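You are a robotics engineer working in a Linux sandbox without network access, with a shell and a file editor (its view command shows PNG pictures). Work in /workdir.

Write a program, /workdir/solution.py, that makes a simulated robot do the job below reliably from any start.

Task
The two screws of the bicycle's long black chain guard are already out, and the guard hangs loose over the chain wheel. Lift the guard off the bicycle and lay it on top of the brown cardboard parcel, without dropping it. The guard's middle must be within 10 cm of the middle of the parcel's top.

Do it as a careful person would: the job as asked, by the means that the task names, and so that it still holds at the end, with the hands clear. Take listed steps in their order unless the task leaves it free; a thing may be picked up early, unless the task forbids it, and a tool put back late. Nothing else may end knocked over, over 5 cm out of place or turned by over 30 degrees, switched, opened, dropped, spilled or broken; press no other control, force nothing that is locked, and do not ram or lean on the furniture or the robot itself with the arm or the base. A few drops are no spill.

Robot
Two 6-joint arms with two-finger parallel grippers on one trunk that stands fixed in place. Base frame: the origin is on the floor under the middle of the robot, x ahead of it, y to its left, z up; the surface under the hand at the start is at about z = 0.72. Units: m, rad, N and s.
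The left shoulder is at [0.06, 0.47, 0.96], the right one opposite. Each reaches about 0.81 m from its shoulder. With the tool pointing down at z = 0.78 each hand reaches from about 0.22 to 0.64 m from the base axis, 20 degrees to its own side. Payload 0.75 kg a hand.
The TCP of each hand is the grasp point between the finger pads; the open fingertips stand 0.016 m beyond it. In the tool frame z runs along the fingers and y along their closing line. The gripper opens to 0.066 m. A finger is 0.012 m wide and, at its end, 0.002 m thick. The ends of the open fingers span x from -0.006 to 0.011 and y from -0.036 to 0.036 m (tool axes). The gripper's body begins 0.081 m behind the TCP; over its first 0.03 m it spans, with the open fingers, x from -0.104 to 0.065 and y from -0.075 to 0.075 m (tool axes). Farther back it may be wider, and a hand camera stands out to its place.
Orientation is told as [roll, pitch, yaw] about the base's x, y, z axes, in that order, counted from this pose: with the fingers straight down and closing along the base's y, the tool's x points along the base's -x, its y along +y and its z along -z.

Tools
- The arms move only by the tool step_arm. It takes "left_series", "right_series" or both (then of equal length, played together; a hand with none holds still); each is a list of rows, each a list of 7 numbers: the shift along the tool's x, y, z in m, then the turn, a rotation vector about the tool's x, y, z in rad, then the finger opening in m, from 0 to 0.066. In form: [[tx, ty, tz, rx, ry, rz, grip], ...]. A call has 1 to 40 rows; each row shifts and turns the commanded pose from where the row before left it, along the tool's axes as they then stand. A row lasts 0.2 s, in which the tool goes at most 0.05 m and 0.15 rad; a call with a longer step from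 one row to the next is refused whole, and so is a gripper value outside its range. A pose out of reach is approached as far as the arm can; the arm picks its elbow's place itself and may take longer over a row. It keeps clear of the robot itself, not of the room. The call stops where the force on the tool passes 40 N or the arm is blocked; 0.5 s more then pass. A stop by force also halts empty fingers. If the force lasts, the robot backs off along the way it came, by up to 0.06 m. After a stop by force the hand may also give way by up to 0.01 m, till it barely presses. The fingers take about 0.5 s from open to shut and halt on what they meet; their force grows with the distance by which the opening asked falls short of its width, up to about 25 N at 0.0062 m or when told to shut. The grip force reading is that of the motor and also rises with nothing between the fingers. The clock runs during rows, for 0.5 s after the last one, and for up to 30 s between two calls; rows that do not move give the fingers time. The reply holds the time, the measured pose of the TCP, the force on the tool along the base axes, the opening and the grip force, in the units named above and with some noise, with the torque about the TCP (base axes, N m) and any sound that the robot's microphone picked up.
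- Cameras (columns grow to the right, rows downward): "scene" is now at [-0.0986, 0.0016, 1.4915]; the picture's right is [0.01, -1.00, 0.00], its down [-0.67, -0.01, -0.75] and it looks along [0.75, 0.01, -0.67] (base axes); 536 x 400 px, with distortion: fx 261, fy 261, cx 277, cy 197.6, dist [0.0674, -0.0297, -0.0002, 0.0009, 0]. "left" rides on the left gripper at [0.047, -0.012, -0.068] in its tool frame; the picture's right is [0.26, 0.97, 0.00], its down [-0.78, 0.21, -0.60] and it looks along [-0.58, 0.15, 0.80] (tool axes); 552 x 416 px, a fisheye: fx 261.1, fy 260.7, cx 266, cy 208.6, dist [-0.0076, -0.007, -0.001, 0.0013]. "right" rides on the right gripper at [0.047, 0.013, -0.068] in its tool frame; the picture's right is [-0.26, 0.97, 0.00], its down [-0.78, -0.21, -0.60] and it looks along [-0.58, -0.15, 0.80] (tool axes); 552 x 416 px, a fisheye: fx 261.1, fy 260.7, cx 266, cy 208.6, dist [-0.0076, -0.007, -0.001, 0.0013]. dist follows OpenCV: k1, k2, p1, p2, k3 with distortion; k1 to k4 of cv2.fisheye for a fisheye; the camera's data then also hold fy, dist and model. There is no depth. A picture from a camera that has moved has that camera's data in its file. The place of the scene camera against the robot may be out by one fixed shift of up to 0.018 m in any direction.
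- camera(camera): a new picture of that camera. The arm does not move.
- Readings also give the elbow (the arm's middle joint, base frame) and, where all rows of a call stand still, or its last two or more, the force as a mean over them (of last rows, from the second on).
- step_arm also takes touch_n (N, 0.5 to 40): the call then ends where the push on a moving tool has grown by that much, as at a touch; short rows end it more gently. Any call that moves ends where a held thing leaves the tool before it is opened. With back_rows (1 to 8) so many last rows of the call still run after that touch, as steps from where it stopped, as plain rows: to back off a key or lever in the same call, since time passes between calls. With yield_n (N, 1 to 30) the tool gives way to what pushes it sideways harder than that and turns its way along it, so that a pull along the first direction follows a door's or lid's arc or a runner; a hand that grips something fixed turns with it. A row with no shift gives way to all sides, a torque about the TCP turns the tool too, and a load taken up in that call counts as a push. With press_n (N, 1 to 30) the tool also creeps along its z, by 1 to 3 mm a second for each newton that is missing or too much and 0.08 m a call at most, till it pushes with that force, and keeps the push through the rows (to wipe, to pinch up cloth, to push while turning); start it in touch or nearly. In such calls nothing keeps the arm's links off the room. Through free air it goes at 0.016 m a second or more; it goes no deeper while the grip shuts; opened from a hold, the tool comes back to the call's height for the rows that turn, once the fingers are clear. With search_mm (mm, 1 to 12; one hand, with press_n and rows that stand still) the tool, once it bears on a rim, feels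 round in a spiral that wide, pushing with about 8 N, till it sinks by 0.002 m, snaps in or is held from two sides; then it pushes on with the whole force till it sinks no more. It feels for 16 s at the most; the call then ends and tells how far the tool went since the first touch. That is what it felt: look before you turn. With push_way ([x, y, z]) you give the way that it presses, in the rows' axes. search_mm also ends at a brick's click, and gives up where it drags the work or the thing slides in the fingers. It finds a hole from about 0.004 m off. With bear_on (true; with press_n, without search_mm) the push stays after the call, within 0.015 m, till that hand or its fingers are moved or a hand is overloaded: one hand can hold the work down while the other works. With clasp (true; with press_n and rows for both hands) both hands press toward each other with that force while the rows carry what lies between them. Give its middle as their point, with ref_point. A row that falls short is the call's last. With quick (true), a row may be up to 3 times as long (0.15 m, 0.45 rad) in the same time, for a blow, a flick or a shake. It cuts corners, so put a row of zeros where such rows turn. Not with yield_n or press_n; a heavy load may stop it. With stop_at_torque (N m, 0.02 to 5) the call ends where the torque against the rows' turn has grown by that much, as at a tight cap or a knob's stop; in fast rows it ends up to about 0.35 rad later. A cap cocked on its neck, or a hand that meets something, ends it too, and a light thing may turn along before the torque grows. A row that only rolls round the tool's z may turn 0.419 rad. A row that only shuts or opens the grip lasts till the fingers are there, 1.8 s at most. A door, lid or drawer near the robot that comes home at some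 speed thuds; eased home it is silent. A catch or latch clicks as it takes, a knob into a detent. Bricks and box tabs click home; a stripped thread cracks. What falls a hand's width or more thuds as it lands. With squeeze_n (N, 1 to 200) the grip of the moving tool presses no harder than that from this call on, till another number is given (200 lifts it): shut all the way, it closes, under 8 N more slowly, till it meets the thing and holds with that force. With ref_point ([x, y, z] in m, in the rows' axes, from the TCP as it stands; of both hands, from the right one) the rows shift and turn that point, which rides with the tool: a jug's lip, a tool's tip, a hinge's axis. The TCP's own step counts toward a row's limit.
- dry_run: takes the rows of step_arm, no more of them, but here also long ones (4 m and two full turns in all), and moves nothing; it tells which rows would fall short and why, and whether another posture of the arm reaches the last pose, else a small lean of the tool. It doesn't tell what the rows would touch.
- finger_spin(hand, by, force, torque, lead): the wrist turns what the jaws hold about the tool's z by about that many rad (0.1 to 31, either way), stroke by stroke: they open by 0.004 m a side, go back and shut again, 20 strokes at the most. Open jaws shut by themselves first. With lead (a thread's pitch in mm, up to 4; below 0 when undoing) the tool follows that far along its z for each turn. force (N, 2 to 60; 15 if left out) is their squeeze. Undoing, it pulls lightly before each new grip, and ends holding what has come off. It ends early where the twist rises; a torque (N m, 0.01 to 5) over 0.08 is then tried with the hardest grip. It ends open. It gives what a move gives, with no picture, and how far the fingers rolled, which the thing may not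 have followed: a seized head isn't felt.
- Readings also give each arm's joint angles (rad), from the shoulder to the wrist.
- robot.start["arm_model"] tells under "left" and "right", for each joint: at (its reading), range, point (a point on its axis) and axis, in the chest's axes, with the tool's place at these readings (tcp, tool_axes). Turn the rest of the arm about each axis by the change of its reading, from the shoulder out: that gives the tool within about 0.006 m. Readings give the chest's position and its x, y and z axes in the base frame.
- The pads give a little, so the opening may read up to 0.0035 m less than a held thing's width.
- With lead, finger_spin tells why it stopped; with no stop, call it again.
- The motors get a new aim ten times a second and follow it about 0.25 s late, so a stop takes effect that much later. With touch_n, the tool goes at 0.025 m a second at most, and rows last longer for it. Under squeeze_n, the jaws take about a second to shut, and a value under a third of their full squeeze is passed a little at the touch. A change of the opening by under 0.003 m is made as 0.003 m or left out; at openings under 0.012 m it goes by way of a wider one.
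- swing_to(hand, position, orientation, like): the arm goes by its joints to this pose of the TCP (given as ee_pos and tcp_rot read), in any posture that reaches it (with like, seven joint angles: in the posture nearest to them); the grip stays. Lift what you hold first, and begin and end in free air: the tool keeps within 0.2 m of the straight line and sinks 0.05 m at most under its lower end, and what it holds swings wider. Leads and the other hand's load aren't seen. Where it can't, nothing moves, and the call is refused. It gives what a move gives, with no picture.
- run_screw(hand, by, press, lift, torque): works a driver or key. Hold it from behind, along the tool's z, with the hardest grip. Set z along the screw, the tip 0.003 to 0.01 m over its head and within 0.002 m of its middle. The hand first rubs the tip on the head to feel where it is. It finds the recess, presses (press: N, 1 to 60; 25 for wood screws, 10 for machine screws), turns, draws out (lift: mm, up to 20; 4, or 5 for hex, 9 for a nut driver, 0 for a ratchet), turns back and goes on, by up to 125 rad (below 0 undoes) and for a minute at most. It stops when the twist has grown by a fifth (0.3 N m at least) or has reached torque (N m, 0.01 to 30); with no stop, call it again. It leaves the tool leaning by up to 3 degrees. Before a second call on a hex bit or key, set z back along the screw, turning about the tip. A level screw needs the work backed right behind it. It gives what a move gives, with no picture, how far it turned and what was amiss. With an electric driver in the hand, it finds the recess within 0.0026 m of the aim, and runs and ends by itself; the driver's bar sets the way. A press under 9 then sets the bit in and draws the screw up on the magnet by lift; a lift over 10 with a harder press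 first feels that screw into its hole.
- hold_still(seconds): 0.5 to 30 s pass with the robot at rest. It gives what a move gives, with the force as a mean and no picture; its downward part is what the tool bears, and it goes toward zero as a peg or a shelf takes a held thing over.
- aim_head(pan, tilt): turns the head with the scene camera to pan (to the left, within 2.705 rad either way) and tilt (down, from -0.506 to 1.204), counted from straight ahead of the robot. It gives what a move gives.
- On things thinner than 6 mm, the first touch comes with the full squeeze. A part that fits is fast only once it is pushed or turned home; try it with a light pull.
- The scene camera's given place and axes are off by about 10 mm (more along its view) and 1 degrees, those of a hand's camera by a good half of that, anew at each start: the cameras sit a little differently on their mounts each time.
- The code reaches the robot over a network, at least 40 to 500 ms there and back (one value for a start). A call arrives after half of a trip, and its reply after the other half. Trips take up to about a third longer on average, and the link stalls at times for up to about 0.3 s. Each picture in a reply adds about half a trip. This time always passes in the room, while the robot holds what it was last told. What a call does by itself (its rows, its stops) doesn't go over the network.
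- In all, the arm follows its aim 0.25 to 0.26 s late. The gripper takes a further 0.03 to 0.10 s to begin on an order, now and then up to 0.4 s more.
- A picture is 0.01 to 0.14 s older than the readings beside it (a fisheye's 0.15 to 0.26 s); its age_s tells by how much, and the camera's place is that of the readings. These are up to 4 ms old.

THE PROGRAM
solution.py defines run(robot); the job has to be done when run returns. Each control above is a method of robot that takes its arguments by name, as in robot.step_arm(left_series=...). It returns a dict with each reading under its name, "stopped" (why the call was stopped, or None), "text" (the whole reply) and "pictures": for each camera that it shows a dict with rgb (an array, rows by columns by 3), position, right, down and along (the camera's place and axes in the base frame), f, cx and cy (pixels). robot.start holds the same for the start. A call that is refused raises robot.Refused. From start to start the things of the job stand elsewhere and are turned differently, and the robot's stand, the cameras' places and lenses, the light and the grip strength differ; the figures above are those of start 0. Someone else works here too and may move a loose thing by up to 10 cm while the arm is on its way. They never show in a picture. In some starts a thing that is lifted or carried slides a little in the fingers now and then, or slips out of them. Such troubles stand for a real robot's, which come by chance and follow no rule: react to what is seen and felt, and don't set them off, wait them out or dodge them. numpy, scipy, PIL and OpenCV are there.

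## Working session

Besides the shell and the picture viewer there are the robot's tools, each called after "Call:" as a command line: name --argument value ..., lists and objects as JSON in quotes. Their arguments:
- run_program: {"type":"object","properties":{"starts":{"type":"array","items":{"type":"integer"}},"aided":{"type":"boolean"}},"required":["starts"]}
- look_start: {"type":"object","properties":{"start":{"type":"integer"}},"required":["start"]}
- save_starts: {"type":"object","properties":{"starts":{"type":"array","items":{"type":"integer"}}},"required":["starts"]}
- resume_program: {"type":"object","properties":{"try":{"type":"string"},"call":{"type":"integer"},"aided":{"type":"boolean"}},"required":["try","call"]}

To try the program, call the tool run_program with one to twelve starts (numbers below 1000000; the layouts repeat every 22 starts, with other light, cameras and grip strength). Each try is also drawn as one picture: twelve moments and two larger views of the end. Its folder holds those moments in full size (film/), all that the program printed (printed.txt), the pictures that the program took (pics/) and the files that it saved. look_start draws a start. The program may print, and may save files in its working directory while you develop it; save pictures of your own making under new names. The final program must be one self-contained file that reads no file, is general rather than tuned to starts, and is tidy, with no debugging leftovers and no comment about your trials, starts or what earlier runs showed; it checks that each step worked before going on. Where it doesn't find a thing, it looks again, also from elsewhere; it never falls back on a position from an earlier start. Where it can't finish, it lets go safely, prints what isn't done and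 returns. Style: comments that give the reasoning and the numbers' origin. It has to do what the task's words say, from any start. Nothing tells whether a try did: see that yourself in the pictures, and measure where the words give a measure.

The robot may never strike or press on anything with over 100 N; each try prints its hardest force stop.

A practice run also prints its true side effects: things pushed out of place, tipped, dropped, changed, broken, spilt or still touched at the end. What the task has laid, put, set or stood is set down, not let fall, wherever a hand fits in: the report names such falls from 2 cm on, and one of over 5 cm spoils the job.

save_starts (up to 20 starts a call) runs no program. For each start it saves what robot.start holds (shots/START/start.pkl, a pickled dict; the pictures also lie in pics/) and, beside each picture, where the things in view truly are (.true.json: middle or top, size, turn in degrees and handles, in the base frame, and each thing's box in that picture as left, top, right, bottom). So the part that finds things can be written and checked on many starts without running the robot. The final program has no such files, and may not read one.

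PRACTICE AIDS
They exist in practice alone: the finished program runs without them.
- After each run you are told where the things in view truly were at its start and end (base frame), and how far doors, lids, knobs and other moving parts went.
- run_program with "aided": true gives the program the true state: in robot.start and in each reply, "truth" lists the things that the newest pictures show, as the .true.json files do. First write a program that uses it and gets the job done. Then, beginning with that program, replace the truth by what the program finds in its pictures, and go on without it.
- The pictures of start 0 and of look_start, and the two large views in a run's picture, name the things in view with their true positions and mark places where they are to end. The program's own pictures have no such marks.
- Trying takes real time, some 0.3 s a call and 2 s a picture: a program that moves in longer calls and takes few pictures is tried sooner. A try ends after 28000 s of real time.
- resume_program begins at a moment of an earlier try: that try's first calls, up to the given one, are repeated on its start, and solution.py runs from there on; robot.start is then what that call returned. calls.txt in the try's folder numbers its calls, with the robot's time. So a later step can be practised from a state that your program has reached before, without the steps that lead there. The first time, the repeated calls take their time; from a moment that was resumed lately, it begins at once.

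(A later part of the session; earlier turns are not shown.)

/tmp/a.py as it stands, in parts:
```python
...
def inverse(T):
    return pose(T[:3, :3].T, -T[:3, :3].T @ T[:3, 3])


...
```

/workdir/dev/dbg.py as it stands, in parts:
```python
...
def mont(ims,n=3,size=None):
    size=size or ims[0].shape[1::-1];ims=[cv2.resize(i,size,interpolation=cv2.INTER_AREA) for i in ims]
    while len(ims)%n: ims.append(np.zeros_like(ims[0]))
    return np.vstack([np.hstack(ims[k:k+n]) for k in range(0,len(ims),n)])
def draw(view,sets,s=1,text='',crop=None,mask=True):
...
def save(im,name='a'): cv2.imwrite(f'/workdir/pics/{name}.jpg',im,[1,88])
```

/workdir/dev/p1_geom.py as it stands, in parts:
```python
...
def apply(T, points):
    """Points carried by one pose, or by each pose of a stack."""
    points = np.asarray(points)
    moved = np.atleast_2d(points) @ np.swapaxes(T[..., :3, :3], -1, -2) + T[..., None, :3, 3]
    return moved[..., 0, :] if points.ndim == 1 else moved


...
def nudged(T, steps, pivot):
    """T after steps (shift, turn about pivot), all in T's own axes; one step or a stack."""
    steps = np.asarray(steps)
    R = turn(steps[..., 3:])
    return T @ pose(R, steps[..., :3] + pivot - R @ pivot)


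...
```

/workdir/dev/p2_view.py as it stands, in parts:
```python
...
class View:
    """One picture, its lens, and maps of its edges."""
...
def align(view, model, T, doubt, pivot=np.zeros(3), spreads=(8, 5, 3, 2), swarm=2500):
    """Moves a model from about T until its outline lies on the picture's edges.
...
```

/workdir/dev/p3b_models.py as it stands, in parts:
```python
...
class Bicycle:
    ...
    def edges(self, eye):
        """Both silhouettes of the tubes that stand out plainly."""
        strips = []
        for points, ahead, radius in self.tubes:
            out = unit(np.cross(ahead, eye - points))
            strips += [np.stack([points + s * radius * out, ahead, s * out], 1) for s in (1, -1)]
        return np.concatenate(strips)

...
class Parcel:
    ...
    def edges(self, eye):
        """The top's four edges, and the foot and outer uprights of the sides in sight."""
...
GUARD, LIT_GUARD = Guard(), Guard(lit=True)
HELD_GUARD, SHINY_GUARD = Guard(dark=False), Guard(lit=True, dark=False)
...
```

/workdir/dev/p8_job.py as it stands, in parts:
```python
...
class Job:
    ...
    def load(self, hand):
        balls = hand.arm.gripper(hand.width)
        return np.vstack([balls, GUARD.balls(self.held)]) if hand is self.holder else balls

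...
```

View /workdir/pics/a.jpg

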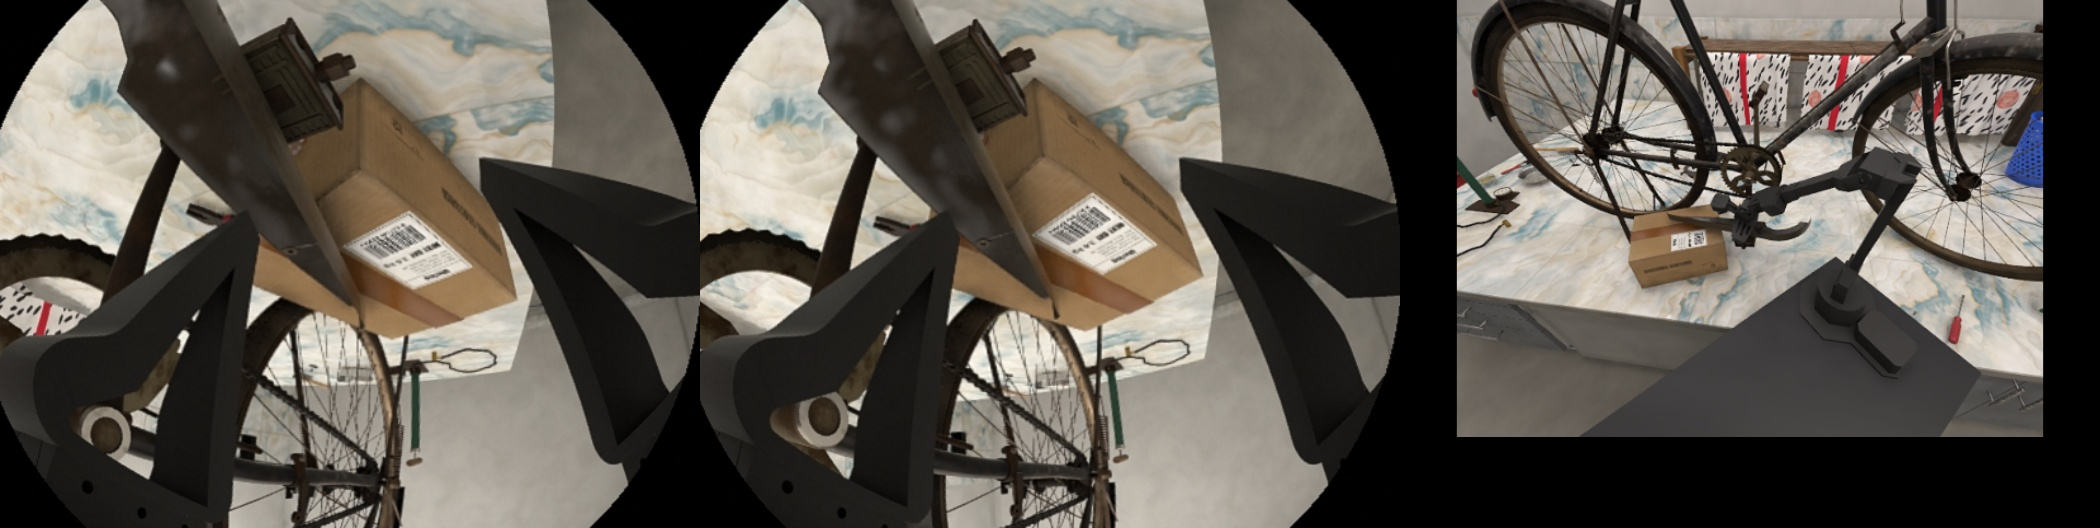

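```bash
cd /workdir/dev; ls /workdir/runs/075_start558/pics | grep png | sed -n 24,40p | tr '\n' ' '; cat > q1.py <<'E'
from data import *
L=pickle.load(open('../runs/075_start558/log.pkl','rb'))
for i in (0,1,2,3,6,7,8,9,10,11,12,13):
    N=L[i][4];print(i,L[i][0],np.round(N[:3,3]*1000),np.round(N[:3,0],2),np.round(N[:3,1],2),np.round(N[:3,2],2))
E
python3 q1.py; cat data.py | head -40; cat /workdir/shots/558/*scene*.true.json 2>/dev/null | python3 -c "
import json,sys
for t in json.load(sys.stdin): print({k:v for k,v in t.items() if k!='box'})" | cut -c1-300; ls /workdir/shots/558
```

```text
063_right.png 069_right.png 075_scene.png 081_scene.png 085_scene.png 087_scene.png 089_scene.png 091_right.png 097_right.png 102_right.png 105_right.png 108_scene.png 111_scene.png 114_scene.png 116_scene.png 118_scene.png 120_right.png 0 survey [ 469. -430.  891.] [-0.78 -0.63 -0.01] [-0.63  0.78 -0.06] [ 0.04 -0.04 -1.  ]
1 see [ 454. -425.  905.] [-0.85 -0.52  0.03] [-0.52  0.85 -0.11] [ 0.03 -0.11 -0.99]
2 see [ 455. -420.  899.] [-0.85 -0.53  0.  ] [-0.5   0.79 -0.35] [ 0.19 -0.3  -0.94]
3 survey [ 469. -430.  892.] [-0.78 -0.63 -0.01] [-0.63  0.78 -0.06] [ 0.05 -0.04 -1.  ]
6 survey [ 469. -430.  892.] [-0.78 -0.63 -0.01] [-0.63  0.78 -0.06] [ 0.05 -0.04 -1.  ]
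7 see [ 454. -418.  901.] [-0.85 -0.52  0.03] [-0.52  0.84 -0.13] [ 0.04 -0.13 -0.99]
8 see [ 446. -412.  910.] [-0.85 -0.52  0.05] [-0.52  0.85 -0.01] [-0.04 -0.04 -1.  ]
9 see [ 447. -413.  911.] [-0.85 -0.52  0.06] [-0.52  0.85 -0.01] [-0.04 -0.03 -1.  ]
10 see [ 452. -419.  897.] [-0.85 -0.52  0.02] [-0.51  0.82 -0.27] [ 0.12 -0.24 -0.96]
11 survey [ 480. -420.  892.] [-0.78 -0.62 -0.02] [-0.62  0.78 -0.06] [ 0.05 -0.03 -1.  ]
12 see [ 463. -408.  901.] [-0.86 -0.51  0.03] [-0.51  0.85 -0.12] [ 0.03 -0.12 -0.99]
13 see [ 466. -413.  878.] [-0.84 -0.55 -0.06] [-0.4   0.68 -0.62] [ 0.38 -0.49 -0.78]
from dbg import *
globals().update(load('p1_geom.py','p2_view.py','p3_models.py','p3b_models.py','p4_arm.py','p5_find.py','p6_hand.py','p7_plan.py'))
from fing import mount
MOUNT={h:mount(h) for h in HANDS}
def gpose(tilt=106,yaw=-92,exz=.418,c=(.605,.323,1.022)):
    ex=np.r_[np.sqrt(1-exz**2)*np.array([np.cos(np.radians(yaw)),np.sin(np.radians(yaw))]),exz]
    h=unit(np.cross(ex,[0,0,1]));u=np.cross(h,ex);s=np.cos(np.radians(tilt))/u[2];ez=h*np.sqrt(1-s*s)+u*s
    return pose(np.c_[ex,np.cross(ez,ex),ez],c)
def calib(start,h):
    v=View(pickle.load(open(f'../shots/{start}/start.pkl','rb'))['pictures'][h]);v.place=MOUNT[h]
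    T,s=align(v,Fingers(.066),np.eye(4),[.005,.004,.005,.006,.006,.006],v.eye,swarm=800);return inverse(T)@MOUNT[h]
def handview(p,h,M,w=.066):
    v=View(p);tool=v.place@inverse(MOUNT[h]);v.place=tool@M;v.tool=tool
    for P in Fingers(w).hulls(): v.hide(apply(tool,P),5)
    return v
def pics(run): return [(c,p) for r in pickle.load(open(f'../runs/{run}/log.pkl','rb')) for c,p in r['pictures'].items()]
def runpic(run,name):
    import json,glob
    d=glob.glob(f'../runs/{run}*/pics')[0];j=json.load(open(f'{d}/{name}.json'));j['rgb']=cv2.imread(f'{d}/{name}.png')[...,::-1]
    if 'fx' in j: j['f']=j['fx']
    return j
pics
start.pklTraceback (most recent call last):
  File "<string>", line 3, in <module>
    for t in json.load(sys.stdin): print({k:v for k,v in t.items() if k!='box'})
             ~~~~~~~~~^^^^^^^^^^^
    return loads(fp.read(),
        cls=cls, object_hook=object_hook,
        parse_float=parse_float, parse_int=parse_int,
        parse_constant=parse_constant, object_pairs_hook=object_pairs_hook, **kw)
    return _default_decoder.decode(s)
           ~~~~~~~~~~~~~~~~~~~~~~~^^^
    obj, end = self.raw_decode(s, idx=_w(s, 0).end())
               ~~~~~~~~~~~~~~~^^^^^^^^^^^^^^^^^^^^^^^
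    raise JSONDecodeError("Expecting value", s, err.value) from None
json.decoder.JSONDecodeError: Expecting value: line 1 column 1 (char 0)
```

```bash
cd /workdir/dev; cat p2_view.py
```

```text
# ---------------------------------------------------------------- pictures

BINS = 16                                   # directions of an edge's bright side


class View:
    """One picture, its lens, and maps of its edges."""

    def __init__(self, picture):
        self.lens, self.fisheye = picture, picture.get("model") == "fisheye"
        frame = np.column_stack([picture["right"], picture["down"], picture["along"]])
        self.place = pose(Rotation.from_matrix(frame).as_matrix(), picture["position"])
        rgb = np.asarray(picture["rgb"], np.float32)
        self.height, self.width = rgb.shape[:2]
        self.usable = np.zeros(rgb.shape[:2], np.uint8)
        self.usable[2:-2, 2:-2] = 1
        if self.fisheye:                        # its picture is black beyond 285 px
            v, u = np.indices(rgb.shape[:2])
            self.usable[np.hypot(u - picture["cx"], v - picture["cy"]) > 278] = 0
        # The counter is white marble, so the brightest tenth gives exposure and colour cast.
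        grey = rgb.mean(2)
        white = rgb[grey >= np.percentile(grey[self.usable > 0], 90)].mean(0)
        self.colour = cv2.GaussianBlur(rgb / (white + 1), (0, 0), 1.0)
        self.grey = self.colour.mean(2)
        # Cardboard: red exceeds blue by 0.11 to 0.17 of the sum, and green lies half way.
        red, green, blue = np.moveaxis(self.colour, -1, 0)
        warmth = (red - blue) / (3 * self.grey + 0.05)
        self.cardboard = (np.clip((warmth - 0.05) / 0.04, 0, 1) * (self.grey > 0.24)
                          * (np.abs(green - 0.55 * red - 0.45 * blue) < 0.27 * (red - blue)))
        # Gold on black: a spot, under 30 px wide, that is warmer than all around it.
        spots = cv2.morphologyEx(cv2.GaussianBlur(red - blue, (0, 0), 2), cv2.MORPH_TOPHAT, np.ones((31, 31)))
        self.gold = cv2.GaussianBlur(np.clip(spots / 0.06, 0, 1), (0, 0), 3)
        # The root lifts the weak edges between black parts.
        lifted = np.sqrt(self.grey + 0.01)
        self.slope = [cv2.Sobel(lifted, cv2.CV_32F, *d, scale=1 / 8) for d in ((1, 0), (0, 1))]
        self.fields = {}

    @property
    def eye(self):
        return self.place[:3, 3]

    def project(self, points):
        """Pixels of base-frame points; what the lens cannot see lands far outside."""
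        k = self.lens["dist"]
        x, y, z = np.moveaxis((points - self.eye) @ self.place[:3, :3], -1, 0)
        if self.fisheye:
            r = np.hypot(x, y) + 1e-9
            angle = np.minimum(np.arctan2(r, z), 1.5)
            a2 = angle * angle
            gain = angle * (1 + a2 * (k[0] + a2 * (k[1] + a2 * (k[2] + a2 * k[3])))) / r
            u, v = x * gain, y * gain
        else:
            z = np.maximum(z, 1e-3)
            x, y = x / z, y / z
            r2 = np.minimum(x * x + y * y, 2.5)     # the polynomial folds back farther out
            gain = 1 + r2 * (k[0] + r2 * (k[1] + r2 * k[4]))
            u = x * gain + 2 * k[2] * x * y + k[3] * (r2 + 2 * x * x)
            v = y * gain + 2 * k[3] * x * y + k[2] * (r2 + 2 * y * y)
        return np.stack([self.lens["f"] * u + self.lens["cx"],
                         self.lens["fy"] * v + self.lens["cy"]], -1)

    def rays(self, pixels):
        """Base-frame directions of pixels."""
        lens = self.lens
        K = np.array([[lens["f"], 0, lens["cx"]], [0, lens["fy"], lens["cy"]], [0, 0, 1]])
        model = cv2.fisheye if self.fisheye else cv2
        flat = model.undistortPoints(np.asarray(pixels, float).reshape(-1, 1, 2), K,
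                                     np.asarray(lens["dist"], float))[:, 0]
        return unit(np.column_stack([flat, np.ones(len(flat))])) @ self.place[:3, :3].T

    def cell(self, pixels):
        """Row and column of pixels; those outside fall on the unusable border."""
        return (np.clip(pixels[..., 1] + 0.5, 0, self.height - 1).astype(int),
                np.clip(pixels[..., 0] + 0.5, 0, self.width - 1).astype(int))

    def sees(self, points):
        return self.usable[self.cell(self.project(points))] > 0

    def bright(self, points):
        """The share of points that lie on something too bright to be black paint."""
        cells = self.cell(self.project(points))
        return (np.clip((self.grey[cells] - 0.45) * 5, 0, 1) * self.usable[cells]).mean(-1)

    def hide_balls(self, balls):
        """Marks balls, given as rows (x, y, z, radius), as blocking the view."""
        for ball, at in zip(balls, self.project(balls[:, :3])):
            x, y, z = (ball[:3] - self.eye) @ self.place[:3, :3]
            if z > 0 and np.abs(at).max() < 2000:
                size = self.lens["f"] * ball[3] / np.linalg.norm([x, y, z])
                cv2.circle(self.usable, tuple(map(int, at)), int(size), 0, -1)
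        self.fields = {}

    def hide(self, points, margin):
        """Marks the hull of these points, widened by margin (px), as blocking the view."""
        hull = cv2.convexHull(np.clip(self.project(points), -3000, 3000).astype(np.int32))
        cv2.fillConvexPoly(self.usable, hull, 0)
        cv2.polylines(self.usable, [hull], True, 0, 2 * margin)
        self.fields = {}

    def field(self, spread):
        """Per direction: how well an edge within about `spread` px supports an outline."""
        if not self.fields:
            gx, gy = self.slope
            size = np.hypot(gx, gy) + 1e-9
            v, u = np.indices(size.shape, np.float32)
            crest = np.ones(size.shape, bool)
            for side in (1, -1):
                crest &= size >= cv2.remap(size, u + side * gx / size, v + side * gy / size,
                                           cv2.INTER_LINEAR)
            # Saturating at a step of some 4 % of white makes faint and strong edges count alike.
            strength = crest * self.usable * size ** 2 / (size ** 2 + 0.014 ** 2)
            bearing = np.arctan2(gy, gx)
            lobes = np.array([strength * np.exp(12 * (np.cos(bearing - b * 2 * np.pi / BINS) - 1))
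                              for b in range(BINS)], np.float32)
            # The background is mostly, but not always, the brighter side.
            self.fields[0] = lobes + 0.6 * np.roll(lobes, BINS // 2, 0)
        if spread not in self.fields:
            lobes = np.array([cv2.GaussianBlur(m, (0, 0), spread) for m in self.fields[0]])
            lobes = np.minimum(lobes * spread * 2.5, 1)
            lobes -= 0.7 * lobes.mean(0)            # clutter fits every direction, so none
            lobes[:, self.usable == 0] = 0.15       # hidden parts speak neither for nor against
            self.fields[spread] = lobes
        return self.fields[spread]


def edge_strip(corners, outward, step):
    """Rows (point, direction, outward direction) along an edge of a model."""
    points, ahead = along(corners, step)
    out = outward(points, ahead) if callable(outward) else np.broadcast_to(outward, points.shape)
    return np.stack([points, ahead, out], 1)


def outline(view, edges, T):
    """Pixels, outward normals and pixels per metre of model edges at one pose or a stack."""
    at = view.project(apply(T, edges[:, 0]))
    ahead = view.project(apply(T, edges[:, 0] + 1e-3 * edges[:, 1])) - at
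    out = view.project(apply(T, edges[:, 0] + 1e-3 * edges[:, 2])) - at
    normal = unit(ahead[..., ::-1] * [1, -1])
    normal *= np.where((normal * out).sum(-1, keepdims=True) < 0, -1, 1)
    return at, normal, 1e3 * np.linalg.norm(ahead, axis=-1)


def bin_of(normal):
    return np.round(np.arctan2(normal[..., 1], normal[..., 0]) * BINS / 2 / np.pi).astype(int) % BINS


def thinned(view, edges, T, count):
    """At most `count` edge points in sight, spread evenly over the picture."""
    at, _, scale = outline(view, edges, T)
    run = np.cumsum(scale * view.usable[view.cell(at)])
    if run[-1] <= 0:
        return edges[:0]
    return edges[np.unique(np.searchsorted(run, (np.arange(count) + 0.5) * run[-1] / count))]


def leverage(view, edges, T, pivot):
    """Outline, and how many pixels each point moves outward per unit of each step of T."""
    at, normal, _ = outline(view, edges, T)
    moved = view.project(apply(nudged(T, 1e-4 * np.eye(6), pivot), edges[:, 0]))
    return at, normal, ((moved - at) * normal).sum(-1).T / 1e-4


def nearest_edges(view, at, normal, reach):
    """Offset (px) along each normal of the best edge within reach, and its weight."""
    offsets = np.arange(-reach - 1, reach + 1.01, 0.5)
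    tangent = normal[:, ::-1] * [1, -1]
    grid = (at[:, None, None] + offsets[:, None, None] * normal[:, None, None]
            + np.arange(-2, 3)[:, None] * tangent[:, None, None])
    gx, gy = (map_coordinates(s, [grid[..., 1], grid[..., 0]], order=1).mean(2) for s in view.slope)
    across = gx * normal[:, :1] + gy * normal[:, 1:]
    size = np.abs(across)
    before, peak, after = size[:, :-2], size[:, 1:-1], size[:, 2:]
    weight = (peak ** 2 / (peak ** 2 + 0.01 ** 2) * (peak >= before) * (peak >= after)
              * (peak / (np.hypot(gx, gy)[:, 1:-1] + 1e-9)) ** 8
              * np.where(across[:, 1:-1] > 0, 1, 0.7) * np.exp(-(offsets[1:-1] / reach) ** 2))
    best = np.arange(len(at)), weight.argmax(1)
    fine = 0.25 * (after - before)[best] / ((2 * peak - before - after)[best] + 1e-9)
    return offsets[1:-1][best[1]] + np.clip(fine, -0.25, 0.25), weight[best] * view.usable[view.cell(at)]


def align(view, model, T, doubt, pivot=np.zeros(3), spreads=(8, 5, 3, 2), swarm=2500):
    """Moves a model from about T until its outline lies on the picture's edges.

    `doubt` holds the standard deviations of T (shift, turn about pivot; own axes). A swarm
    of poses is narrowed on ever sharper edge maps, which gets past the bicycle's many false
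    edges; least squares then gives the last fraction of a pixel. Returns the pose and the
    share of the outline that edges bear out.
    """
    doubt, pivot = np.asarray(doubt, float), np.asarray(pivot, float)
    prior = np.diag(doubt ** -2.0)
    chance = np.random.default_rng(0)
    steps = chance.normal(size=(3 * swarm, 6)) * doubt
    steps[0] = 0
    best = steps[0]
    for spread in np.repeat(spreads, 2):
        now = nudged(T, best, pivot)
        edges = thinned(view, model.edges(apply(inverse(now), view.eye)), now, 110)
        if len(edges) < 12:
            return T, 0.0
        _, normal, lever = leverage(view, edges, now, pivot)
        poses = nudged(T, steps, pivot)
        cells = view.cell(view.project(apply(poses, edges[:, 0])))
        merit = view.field(spread)[(bin_of(normal), *cells)].mean(1)
        merit -= model.misfit(view, poses) + 0.004 * ((steps / doubt) ** 2).sum(1)
        leaders = steps[np.argsort(-merit)[:swarm // 40]]
        best = leaders[0]
        # Offspring scatter such that their outlines move by about the present spread.
        scatter = np.linalg.inv(lever.T @ lever / len(lever) / (0.4 * spread) ** 2 + 4 * prior)
        steps = np.vstack([leaders, np.repeat(leaders, 40, 0)
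                           + chance.normal(size=(40 * len(leaders), 6)) @ np.linalg.cholesky(scatter).T])
    for reach in (4, 3, 3, 2, 2, 2):
        now = nudged(T, best, pivot)
        edges = thinned(view, model.edges(apply(inverse(now), view.eye)), now, 250)
        if len(edges) < 12:
            return T, 0.0
        at, normal, lever = leverage(view, edges, now, pivot)
        offset, weight = nearest_edges(view, at, normal, reach)
        # Neighbouring points err together, so each counts as if it were 3 px uncertain.
        trust = lever.T * weight / (1 + (2 * offset / reach) ** 2) / 3.0 ** 2
        best = best + np.linalg.solve(trust @ lever + prior, trust @ offset - prior @ best)
    # A short piece of outline fits almost anywhere; the guard's is 180 px or more from the head
    # and 420 px or more from a hand.
    length = 6 * len(np.unique(np.round(at / 6), axis=0)) / (420 if view.fisheye else 180)
    return nudged(T, best, pivot), np.mean((weight > 0.25) & (np.abs(offset) < 1.5)) * min(length, 1)


def align_turned(view, model, T, doubt, pivot, axis):
    """Like align, for a thing that may also have swung far about an axis (its own frame)."""
    seen, support = align(view, model, T, doubt, pivot)
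    if support > 0.7:
        return seen, support
    fits = [align(view, model, nudged(T, np.r_[0, 0, 0, angle * axis], pivot), 2 * np.asarray(doubt), pivot, swarm=800)
            for angle in np.arange(-0.9, 1, 0.3)]
    other = max(fits, key=lambda fit: fit[1])
    return other if other[1] > support + 0.1 else (seen, support)
```

```bash
cd /workdir/dev; cat p5_find.py; cat dbg.py | head -30
```

```text
# ---------------------------------------------------------------- finding things

def standing(xs, ys, yaws, T=np.eye(4)):
    """All poses that T takes when it is turned about the vertical and shifted over a grid."""
    x, y, yaw = (grid.ravel() for grid in np.meshgrid(xs, ys, yaws))
    return pose(about(Z, yaw), np.column_stack([x, y, 0 * x])) @ T


def upright(T, height):
    """T set level at this height."""
    return pose(turn(np.arctan2(T[1, 0], T[0, 0]) * Z), [*T[:2, 3], height])


def leaders(poses, merits, count, apart):
    """The best poses, leaving out those within `apart` (m) of a better one."""
    marks, merits, best = apply(poses, np.array([[-0.2, 0, 0], [0.2, 0, 0]])), merits.copy(), []
    for _ in range(count):
        i = merits.argmax()
        best.append(poses[i])
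        merits[np.linalg.norm(marks - marks[i], axis=-1).max(1) < apart] = -np.inf
    return best


def sampled(view, chart, poses, points):
    """Mean of a chart over a model's points, for each of many poses."""
    return np.concatenate([chart[view.cell(view.project(apply(part, points)))].mean(1)
                           for part in np.array_split(poses, len(poses) // 4000 + 1)])


def dark_streaks(view, width):
    """1 where the picture is much darker than its surroundings within `width` px."""
    disc = cv2.getStructuringElement(cv2.MORPH_ELLIPSE, (width, width))
    around = cv2.morphologyEx(view.grey, cv2.MORPH_CLOSE, disc)
    return np.clip(3 * (1 - view.grey / (around + 0.05)) - 0.9, 0, 1) * (view.grey < 0.45)


def find_bicycle(view, last=None):
    """The bicycle's pose, from its dark tubes and tyres; `last` unless another fits far better."""
    still = 0 if last is None else align(view, BICYCLE, last, [0.005] * 3 + [0.01] * 3, Bicycle.CRANK, (3, 2), 400)[1]
    if still > 0.55:
        return last
    streaks = dark_streaks(view, 27)
    chart = np.where(view.usable, cv2.GaussianBlur(streaks, (0, 0), 5), 0.15)
    poses = standing(np.arange(0.3, 1.1, 0.04), np.arange(-0.9, 0.9, 0.03), np.radians(np.arange(-170, -9, 4)))
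    # The guard's side has to face the robot; seen end on, the bicycle would fit any one streak.
    poses = poses[(unit(poses[:, :2, 3] - view.eye[:2]) * poses[:, :2, 1]).sum(1) > 0.3]
    fits = [align(view, BICYCLE, T, [0.03, 0.03, 0.012, 0.015, 0.015, 0.05], Bicycle.CRANK, swarm=1200)
            for T in leaders(poses, sampled(view, chart, poses, BICYCLE.spine), 4, 0.08)]
    T, support = max(fits, key=lambda fit: fit[1])
    if support < max(0.42, 1.4 * still):
        return last
    # It stands level; a tilt in the fit is the camera's, so only the crank's place is kept.
    return upright(pose(T[:3, :3], apply(T, Bicycle.CRANK)), 0)


def find_parcel(view):
    """The pose of the parcel's top: the box that covers most cardboard and least counter."""
    count, _, boxes, middles = cv2.connectedComponentsWithStats((view.cardboard > 0.5).astype(np.uint8))
    worth = (view.cardboard - (1 - view.cardboard) * np.clip((view.grey - 0.4) * 5, 0, 1)) * view.usable
    worth = np.ascontiguousarray(worth[::2, ::2], np.float32)

    def cover(corners):
        mask = np.zeros(worth.shape, np.uint8)
        cv2.fillConvexPoly(mask, cv2.convexHull(np.int32(np.clip(corners, -999, 999) * 4)), 1, shift=3)
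        return cv2.mean(worth, mask)[0] * cv2.countNonZero(mask)

    best, most = None, 0
    for blob in 1 + np.argsort(-boxes[1:, 4])[:2]:
        ray = view.rays(middles[blob])[0]
        if ray[2] > -0.2:
            continue
        x, y, _ = view.eye + ray * (TABLE + 0.7 * Parcel.HEIGHT - view.eye[2]) / ray[2]
        near = np.arange(-0.1, 0.101, 0.02)
        poses = standing(x + near, y + near, np.radians(np.arange(0, 180, 12)),
                         pose(position=(TABLE + Parcel.HEIGHT) * Z))
        merits = [cover(corners) for corners in view.project(apply(poses, PARCEL.corners))]
        if max(merits) > most:
            best, most = poses[np.argmax(merits)], max(merits)
    if best is None:
        return None
    T, support = align(view, PARCEL, best, [0.015, 0.015, 0.005, 0.015, 0.015, 0.1], swarm=1000)
    return upright(T, TABLE + Parcel.HEIGHT) if support > 0.45 else None


def known_dark(view, bicycle, before=None):
    """1 where the bicycle is, or where an earlier picture already showed something dark."""
    known = np.zeros(view.grey.shape, np.uint8)
    for u, v in view.project(BICYCLE.balls(bicycle)[:, :3]):
        cv2.circle(known, (int(u), int(v)), 5, 1, -1)
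    if before is None:
        return known
    # The head only turns between pictures, so any likely distance maps one onto the other.
    rays = view.rays(np.indices(known.shape)[::-1].reshape(2, -1).T)
    cells = before.cell(before.project(view.eye + 0.85 * rays))
    dark = cv2.dilate(dark_streaks(before, 45) * (1 - before.cardboard), np.ones((5, 5))) > 0.3
    return np.where(before.usable[cells], dark[cells], known.ravel()).reshape(known.shape)


def find_crank(view, bicycle, last):
    """The crank's angle: where a dark arm and pedal show that the frame does not account for."""
    chart = cv2.GaussianBlur(dark_streaks(view, 27), (0, 0), 2)
    chart[(known_dark(view, bicycle) > 0) | (view.usable == 0)] = 0.3
    turns = np.radians(np.arange(-90, 91, 3))
    merits = [sum(sampled(view, chart, bicycle[None], along(corners, 0.01)[0][-10:])[0]
                  for corners, _ in BICYCLE.crank(last + by)) for by in turns]
    return last + turns[np.argmax(merits - 0.15 * np.abs(turns))]


def find_guard(view, bicycle, parcel, last, before):
    """The guard on the bicycle, about where it last was, or lying anywhere: (score, pose).

    The score adds darkness and edges, up to 1 each; other things get some 1.2 at best.
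    """
    T, support = align(view, LIT_GUARD, bicycle @ Bicycle.HANGING, [0.012] * 3 + [0.04, 0.03, 0.03], swarm=1200)
    if support > 0.62:
        return 2, T
    # Its glossy hollow side looks grey, so off the cardboard a little darkness is enough.
    dark = cv2.GaussianBlur(np.minimum(dark_streaks(view, 45) * (3 - 2 * view.cardboard), 1), (0, 0), 1.5)
    known = known_dark(view, bicycle, before)
    inside = np.where(view.usable, np.where(known, 0.4 * dark, dark), 0.3)
    outside = dark * view.usable * (1 - known)
    fringe = np.vstack([GUARD.sheet[::12, 0] + 0.02 * GUARD.sheet[::12, 2] * [1, 1, 0],
                        GUARD.bend[::12, 0] + 0.025 * GUARD.bend[::12, 2]])
    fringe = fringe[[cv2.pointPolygonTest(GUARD.plate, tuple(p[:2]), True) < -0.01 for p in fringe]]

    def merit(poses):
        """Dark within the outline and none just outside it; and not in or behind the parcel."""
        sight = apply(poses, GUARD.inside[::8])[:, :, None]
        sight = sight + np.arange(0, 0.3, 0.05)[:, None] * unit(view.eye - sight)
        hidden = (box_gap(sight, *PARCEL.box(parcel)) < -0.025).any(2).mean(1)
        return sampled(view, inside, poses, GUARD.inside[::2]) - 0.7 * sampled(view, outside, poses, fringe) - hidden

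    # Height, and (roll, pitch): face up, face down or on its flange on the counter; leaning on
    # something; or on the parcel, where face up it rests like a roof.
    rests = ((0.02, [(0, 0), (180, 0), (-90, 0)]), (0.09, product((0, 180), (-25, 0, 25))),
             (Parcel.HEIGHT + 0.012, [(20, 0), (180, 0)]))
    spots, starts = standing(np.arange(0.16, 1, 0.015), np.arange(-0.9, 0.9, 0.015), [0]), []
    for height, attitudes in rests:
        places = shifted(spots, (TABLE + height) * Z)
        places = places[np.argsort(-sampled(view, inside, places, 0.01 * np.eye(3)))[:300]]
        for attitude in attitudes:
            tilted = pose(Rotation.from_euler("xy", attitude, degrees=True).as_matrix()) @ pose(position=-Guard.WEIGHT)
            poses = (places[:, None] @ standing([0], [0], np.radians(np.arange(0, 360, 5)), tilted)).reshape(-1, 4, 4)
            poses = poses[np.argsort(-sampled(view, inside, poses, GUARD.inside[::4]))[:2000]]
            starts += leaders(poses, merit(poses), 2, 0.1)
    starts = np.array(starts)
    starts = list(starts[np.argsort(-merit(starts))[:12]]) + ([] if last is None else [last])
    fits = [align(view, GUARD, T, [0.012] * 3 + [0.2, 0.1, 0.06], swarm=1000) for T in starts]
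    scores = merit(np.array([T for T, _ in fits])) + [support for _, support in fits]
    return scores.max(), fits[scores.argmax()][0]
import pickle,cv2,numpy as np
def load(*parts):
    ns={}
    for p in parts: exec(compile(open('/workdir/dev/'+p).read(),p,'exec'),ns)
    return ns
def gam(im,g=.55): return (255*(im/255.)**g).astype(np.uint8)
def mont(ims,n=3,size=None):
    size=size or ims[0].shape[1::-1];ims=[cv2.resize(i,size,interpolation=cv2.INTER_AREA) for i in ims]
    while len(ims)%n: ims.append(np.zeros_like(ims[0]))
    return np.vstack([np.hstack(ims[k:k+n]) for k in range(0,len(ims),n)])
def draw(view,sets,s=1,text='',crop=None,mask=True):
    im=gam(np.asarray(view.lens['rgb'])[...,::-1]).copy()
    if mask: im[view.usable==0]=im[view.usable==0]//2+np.uint8([60,0,0])
    im=cv2.resize(im,None,fx=s,fy=s,interpolation=cv2.INTER_CUBIC)
    for P,c in sets:
        for u in (view.project(P)+.5)*s-.5:
            if abs(u).max()<5000: cv2.circle(im,(int(u[0]*8),int(u[1]*8)),5,c,-1,cv2.LINE_AA,3)
    if crop is not None:
        c,w,h=crop;im=cv2.getRectSubPix(im,(int(w*s),int(h*s)),tuple(map(float,np.array(c)*s)))
    cv2.putText(im,text,(4,16),0,.5,(0,0,0),3);cv2.putText(im,text,(4,16),0,.5,(0,255,255),1)
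    return im
def save(im,name='a'): cv2.imwrite(f'/workdir/pics/{name}.jpg',im,[1,88])
```

```bash
cd /workdir; for s in 8 30 558 206 228 250; do f=$(ls shots/$s/pics/*scene*.true.json 2>/dev/null); [ -n "$f" ] && python3 -c "
import json,sys
d=json.load(open('$f'))
d=d if isinstance(d,list) else d.get('things',d)
for t in d:
    if t['name'] in('chain guard','pedal crank'): print($s,{k:v for k,v in t.items() if k not in('box','size')})" | cut -c1-260; done; grep -l "pick [a-z]* [FB]" runs/*/dbg.txt | tr '\n' ' '
```

```text
8 {'name': 'chain guard', 'centre': [0.452, -0.411, 0.905], 'yaw': -146.0, 'tilt': 175, 'foot_top_z': [0.87, 0.941]}
8 {'name': 'pedal crank', 'centre': [0.493, -0.494, 1.058], 'handles': [[0.387, -0.407, 0.88]], 'moves': 'turns', 'axis': [0.71, -0.71, 0.0], 'pivot': [0.502, -0.503, 1.058], 'now': -54.6, 'shut_open': [0.0, 360.0]}
30 {'name': 'chain guard', 'centre': [0.452, -0.411, 0.905], 'yaw': -146.0, 'tilt': 175, 'foot_top_z': [0.87, 0.941]}
30 {'name': 'pedal crank', 'centre': [0.493, -0.494, 1.058], 'handles': [[0.387, -0.407, 0.88]], 'moves': 'turns', 'axis': [0.71, -0.71, 0.0], 'pivot': [0.502, -0.503, 1.058], 'now': -54.6, 'shut_open': [0.0, 360.0]}
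558 {'name': 'chain guard', 'centre': [0.452, -0.411, 0.905], 'yaw': -146.0, 'tilt': 175, 'foot_top_z': [0.87, 0.941]}
558 {'name': 'pedal crank', 'centre': [0.493, -0.494, 1.058], 'handles': [[0.387, -0.407, 0.88]], 'moves': 'turns', 'axis': [0.71, -0.71, 0.0], 'pivot': [0.502, -0.503, 1.058], 'now': -54.6, 'shut_open': [0.0, 360.0]}
206 {'name': 'chain guard', 'centre': [0.452, -0.411, 0.905], 'yaw': -146.0, 'tilt': 175, 'foot_top_z': [0.87, 0.941]}
206 {'name': 'pedal crank', 'centre': [0.493, -0.494, 1.058], 'handles': [[0.387, -0.407, 0.88]], 'moves': 'turns', 'axis': [0.71, -0.71, 0.0], 'pivot': [0.502, -0.503, 1.058], 'now': -54.6, 'shut_open': [0.0, 360.0]}
228 {'name': 'chain guard', 'centre': [0.452, -0.411, 0.905], 'yaw': -146.0, 'tilt': 175, 'foot_top_z': [0.87, 0.941]}
228 {'name': 'pedal crank', 'centre': [0.493, -0.494, 1.058], 'handles': [[0.387, -0.407, 0.88]], 'moves': 'turns', 'axis': [0.71, -0.71, 0.0], 'pivot': [0.502, -0.503, 1.058], 'now': -54.6, 'shut_open': [0.0, 360.0]}
250 {'name': 'chain guard', 'centre': [0.452, -0.411, 0.905], 'yaw': -146.0, 'tilt': 175, 'foot_top_z': [0.87, 0.941]}
250 {'name': 'pedal crank', 'centre': [0.493, -0.494, 1.058], 'handles': [[0.387, -0.407, 0.88]], 'moves': 'turns', 'axis': [0.71, -0.71, 0.0], 'pivot': [0.502, -0.503, 1.058], 'now': -54.6, 'shut_open': [0.0, 360.0]}
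runs/040_start294/dbg.txt runs/040_start316/dbg.txt runs/040_start338/dbg.txt runs/042_start316/dbg.txt runs/042_start360/dbg.txt runs/044_start293/dbg.txt runs/059_start484/dbg.txt runs/059_start492/dbg.txt runs/068_start505/dbg.txt runs/075_start558/dbg.txt 
```

```bash
cd /workdir/dev; cat > q2.py <<'E'
from data import *
import sys
R,F=[0.018] * 3 + [0.05] * 3, [0.003] * 3 + [0.01] * 3
for run in sys.argv[1:]:
    L=pickle.load(open(f'../runs/{run}/log.pkl','rb'));prev=None;first=True
    for i,e in enumerate(L):
        if e[0]=='survey': prev=e[4];first=True;print(run,i,'survey',np.round(1000*prev[:3,3]),np.round(prev[2,:2],2))
        if e[0]=='see' and e[5]=='guard':
            v=View(e[1]);v.place,v.usable=e[2],e[3];piv=np.array([.025,.055,0]);o=f' {i} logged {np.round(1000*apply(e[4],piv)).astype(int)} r{e[4][2,1]:.2f} |'
            for m in (GUARD,SHINY_GUARD):
                N,s=align(v,m,prev,R if first else F,piv);o+=f' {s:.2f} {np.round(1000*apply(N,piv)).astype(int)} r{N[2,1]:.2f} |'
            print(o);first=False
            if abs(e[4][2,1])<.2: prev=e[4]
E
OMP_NUM_THREADS=1 python3 q2.py 075_start558 059_start492 042_start316 042_start360 2>&1 | head -70
```

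```text
075_start558 0 survey [ 469. -430.  891.] [-0.01 -0.06]
 1 logged [ 404 -391  899] r-0.11 | 0.92 [ 404 -391  899] r-0.11 | 0.92 [ 404 -391  899] r-0.11 |
 2 logged [ 406 -389  879] r-0.35 | 0.54 [ 404 -386  901] r-0.11 | 0.54 [ 404 -386  901] r-0.11 |
075_start558 3 survey [ 469. -430.  892.] [-0.01 -0.06]
 4 logged [ 403 -391  899] r-0.11 | 0.94 [ 404 -391  899] r-0.11 | 0.94 [ 404 -391  899] r-0.11 |
 5 logged [ 407 -390  879] r-0.35 | 0.53 [ 404 -386  901] r-0.12 | 0.53 [ 404 -386  901] r-0.12 |
075_start558 6 survey [ 469. -430.  892.] [-0.01 -0.06]
 7 logged [ 404 -385  894] r-0.13 | 0.93 [ 404 -385  894] r-0.13 | 0.93 [ 404 -385  894] r-0.13 |
 8 logged [ 396 -378  910] r-0.01 | 0.54 [ 400 -382  896] r-0.13 | 0.54 [ 400 -382  896] r-0.13 |
 9 logged [ 397 -379  912] r-0.01 | 0.88 [ 397 -379  912] r-0.01 | 0.88 [ 397 -379  912] r-0.01 |
 10 logged [ 402 -387  883] r-0.27 | 0.71 [ 399 -380  912] r-0.01 | 0.71 [ 399 -380  912] r-0.01 |
075_start558 11 survey [ 480. -420.  892.] [-0.02 -0.06]
 12 logged [ 414 -374  895] r-0.12 | 0.92 [ 414 -374  895] r-0.12 | 0.92 [ 414 -374  895] r-0.12 |
 13 logged [ 423 -389  842] r-0.62 | 0.54 [ 410 -371  896] r-0.12 | 0.54 [ 410 -371  896] r-0.12 |
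 14 logged [ 426 -399  848] r-0.95 | 0.66 [ 409 -366  899] r-0.11 | 0.66 [ 409 -366  899] r-0.11 |
 15 logged [ 424 -388  852] r-0.83 | 0.46 [ 410 -368  899] r-0.11 | 0.46 [ 410 -368  899] r-0.11 |
075_start558 16 survey [ 480. -420.  892.] [-0.02 -0.05]
 17 logged [ 414 -381  900] r-0.10 | 0.96 [ 415 -381  900] r-0.10 | 0.96 [ 414 -381  900] r-0.10 |
 18 logged [ 417 -379  879] r-0.34 | 0.52 [ 415 -375  901] r-0.11 | 0.52 [ 415 -375  901] r-0.11 |
075_start558 19 survey [ 480. -420.  892.] [-0.02 -0.06]
 20 logged [ 414 -381  899] r-0.11 | 0.95 [ 414 -381  899] r-0.11 | 0.95 [ 414 -381  899] r-0.11 |
 21 logged [ 417 -378  879] r-0.35 | 0.53 [ 415 -375  900] r-0.11 | 0.53 [ 415 -375  900] r-0.11 |
059_start492 0 survey [ 456. -388.  891.] [ 0.   -0.01]
 1 logged [ 407 -395  893] r-0.05 | 0.70 [ 408 -397  889] r-0.09 | 0.70 [ 408 -397  889] r-0.09 |
 2 logged [ 406 -392  899] r-0.05 | 0.78 [ 406 -392  898] r-0.05 | 0.78 [ 406 -392  898] r-0.05 |
 3 logged [ 406 -391  897] r-0.05 | 0.84 [ 406 -391  898] r-0.05 | 0.84 [ 406 -391  898] r-0.05 |
059_start492 8 survey [ 536. -176.  872.] [0.01 0.01]
042_start316 0 survey [ 488. -441.  896.] [-0.01 -0.09]
 1 logged [ 404 -388  902] r-0.10 | 0.98 [ 404 -388  902] r-0.10 | 0.98 [ 404 -388  902] r-0.10 |
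 2 logged [ 405 -388  899] r-0.09 | 0.74 [ 405 -388  900] r-0.09 | 0.74 [ 405 -388  900] r-0.09 |
 3 logged [ 401 -388  904] r-0.09 | 0.98 [ 401 -388  904] r-0.09 | 0.98 [ 401 -388  904] r-0.09 |
042_start316 9 survey [ 592. -208.  890.] [ 0.   -0.03]
042_start360 0 survey [ 464. -424.  894.] [ 0.   -0.05]
 1 logged [ 396 -393  889] r-0.06 | 0.64 [ 396 -393  889] r-0.06 | 0.64 [ 396 -393  889] r-0.06 |
 2 logged [ 395 -384  900] r-0.08 | 0.68 [ 397 -397  887] r-0.05 | 0.68 [ 397 -397  887] r-0.05 |
 3 logged [ 395 -381  904] r-0.07 | 0.63 [ 394 -383  901] r-0.08 | 0.63 [ 394 -383  901] r-0.08 |
 4 logged [ 396 -386  899] r-0.06 | 0.60 [ 397 -386  899] r-0.06 | 0.60 [ 397 -386  899] r-0.06 |
042_start360 10 survey [ 559. -235.  883.] [ 0.   -0.03]
```

```bash
cd /workdir/dev; cat > q3.py <<'E'
from data import *
L=pickle.load(open(f'../runs/075_start558/log.pkl','rb'));ims=[];F=[0.003] * 3 + [0.01] * 3
for i,j in ((1,1),(2,1),(8,7),(10,9)):
    e=L[i];v=View(e[1]);v.place,v.usable=e[2],e[3];piv=np.array([.025,.055,0])
    N,s=align(v,GUARD,L[j][4],F,piv)
    P=apply(N,GUARD.edges(apply(inverse(N),v.eye))[::4,0])
    ims.append(draw(v,[(P,(0,255,0))],s=1.5,mask=False,text=f'{i} {s:.2f}'))
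save(mont(ims,2))
E
OMP_NUM_THREADS=1 python3 q3.py
```

```text
(no output)
```

View /workdir/pics/a.jpg

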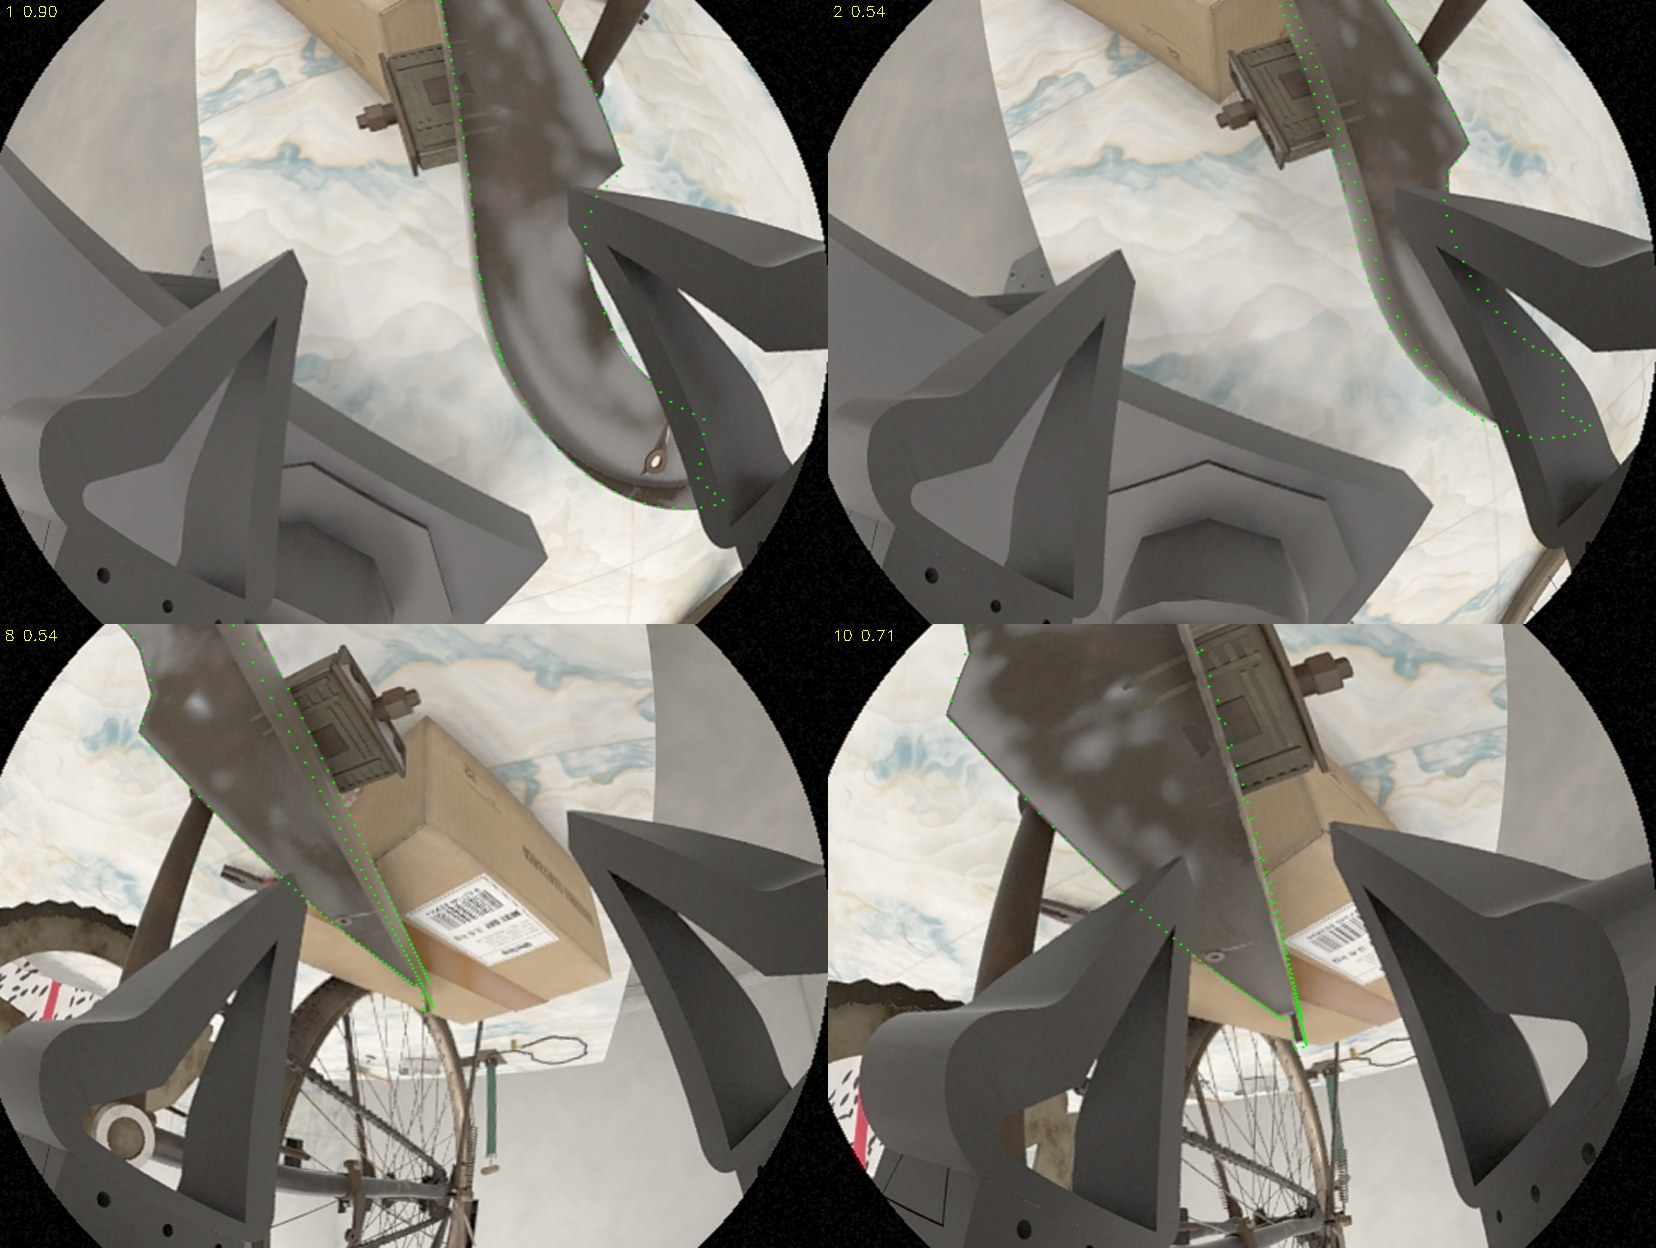

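```bash
cd /workdir/dev; cat > q4.py <<'E'
from data import *
import sys
for run,idx in (('075_start558',(1,2,7,8,10,13)),('042_start360',(1,2,4))):
  L=pickle.load(open(f'../runs/{run}/log.pkl','rb'))
  for i in idx:
    e=L[i];v=View(e[1]);v.place,v.usable=e[2],e[3];piv=np.array([.025,.055,0]);o=f'{run[-3:]} {i}:'
    base=L[1][4] if i<11 else L[12][4]
    for r in (.3,.15,0,-.15,-.3,-.45):
        T=nudged(base,np.r_[0,0,0,(base[2,1]-r),0,0],np.array([0,.02,.015]))
        if abs(T[2,1]-r)>.02: T=nudged(base,np.r_[0,0,0,-(base[2,1]-r),0,0],np.array([0,.02,.015]))
        N,s=align(v,GUARD,T,[.012]*3+[.02,.04,.04],piv,swarm=1000);o+=f' | {s:.2f} r{N[2,1]:.2f} z{1000*apply(N,piv)[2]:.0f}'
    print(o)
E
OMP_NUM_THREADS=1 python3 q4.py
```

```text
558 1: | 0.51 r0.30 z905 | 0.54 r0.16 z892 | 0.70 r-0.02 z907 | 0.90 r-0.15 z894 | 0.89 r-0.29 z878 | 0.89 r-0.43 z865
558 2: | 0.56 r0.29 z918 | 0.57 r0.14 z917 | 0.84 r-0.00 z916 | 0.59 r-0.15 z900 | 0.89 r-0.30 z886 | 0.84 r-0.43 z870
558 7: | 0.58 r0.28 z935 | 0.61 r0.14 z919 | 0.63 r-0.00 z905 | 0.92 r-0.15 z892 | 0.90 r-0.29 z876 | 0.91 r-0.43 z862
558 8: | 0.48 r0.29 z917 | 0.51 r0.15 z905 | 0.81 r-0.00 z911 | 0.54 r-0.15 z895 | 0.63 r-0.30 z884 | 0.77 r-0.43 z867
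558 10: | 0.55 r0.28 z932 | 0.56 r0.14 z929 | 0.72 r-0.02 z909 | 0.89 r-0.15 z894 | 0.88 r-0.29 z880 | 0.89 r-0.43 z868
558 13: | 0.47 r0.29 z913 | 0.50 r0.14 z903 | 0.80 r-0.00 z910 | 0.57 r-0.16 z904 | 0.65 r-0.30 z882 | 0.79 r-0.43 z865
360 1: | 0.49 r0.27 z934 | 0.51 r0.14 z915 | 0.85 r-0.02 z911 | 0.67 r-0.17 z897 | 0.89 r-0.29 z867 | 0.82 r-0.43 z864
360 2: | 0.53 r0.28 z924 | 0.59 r0.13 z911 | 0.89 r-0.02 z911 | 0.78 r-0.14 z890 | 0.88 r-0.30 z885 | 0.85 r-0.43 z867
360 4: | 0.59 r0.27 z933 | 0.60 r0.14 z917 | 0.65 r-0.01 z903 | 0.94 r-0.18 z889 | 0.90 r-0.29 z876 | 0.88 r-0.43 z861
```

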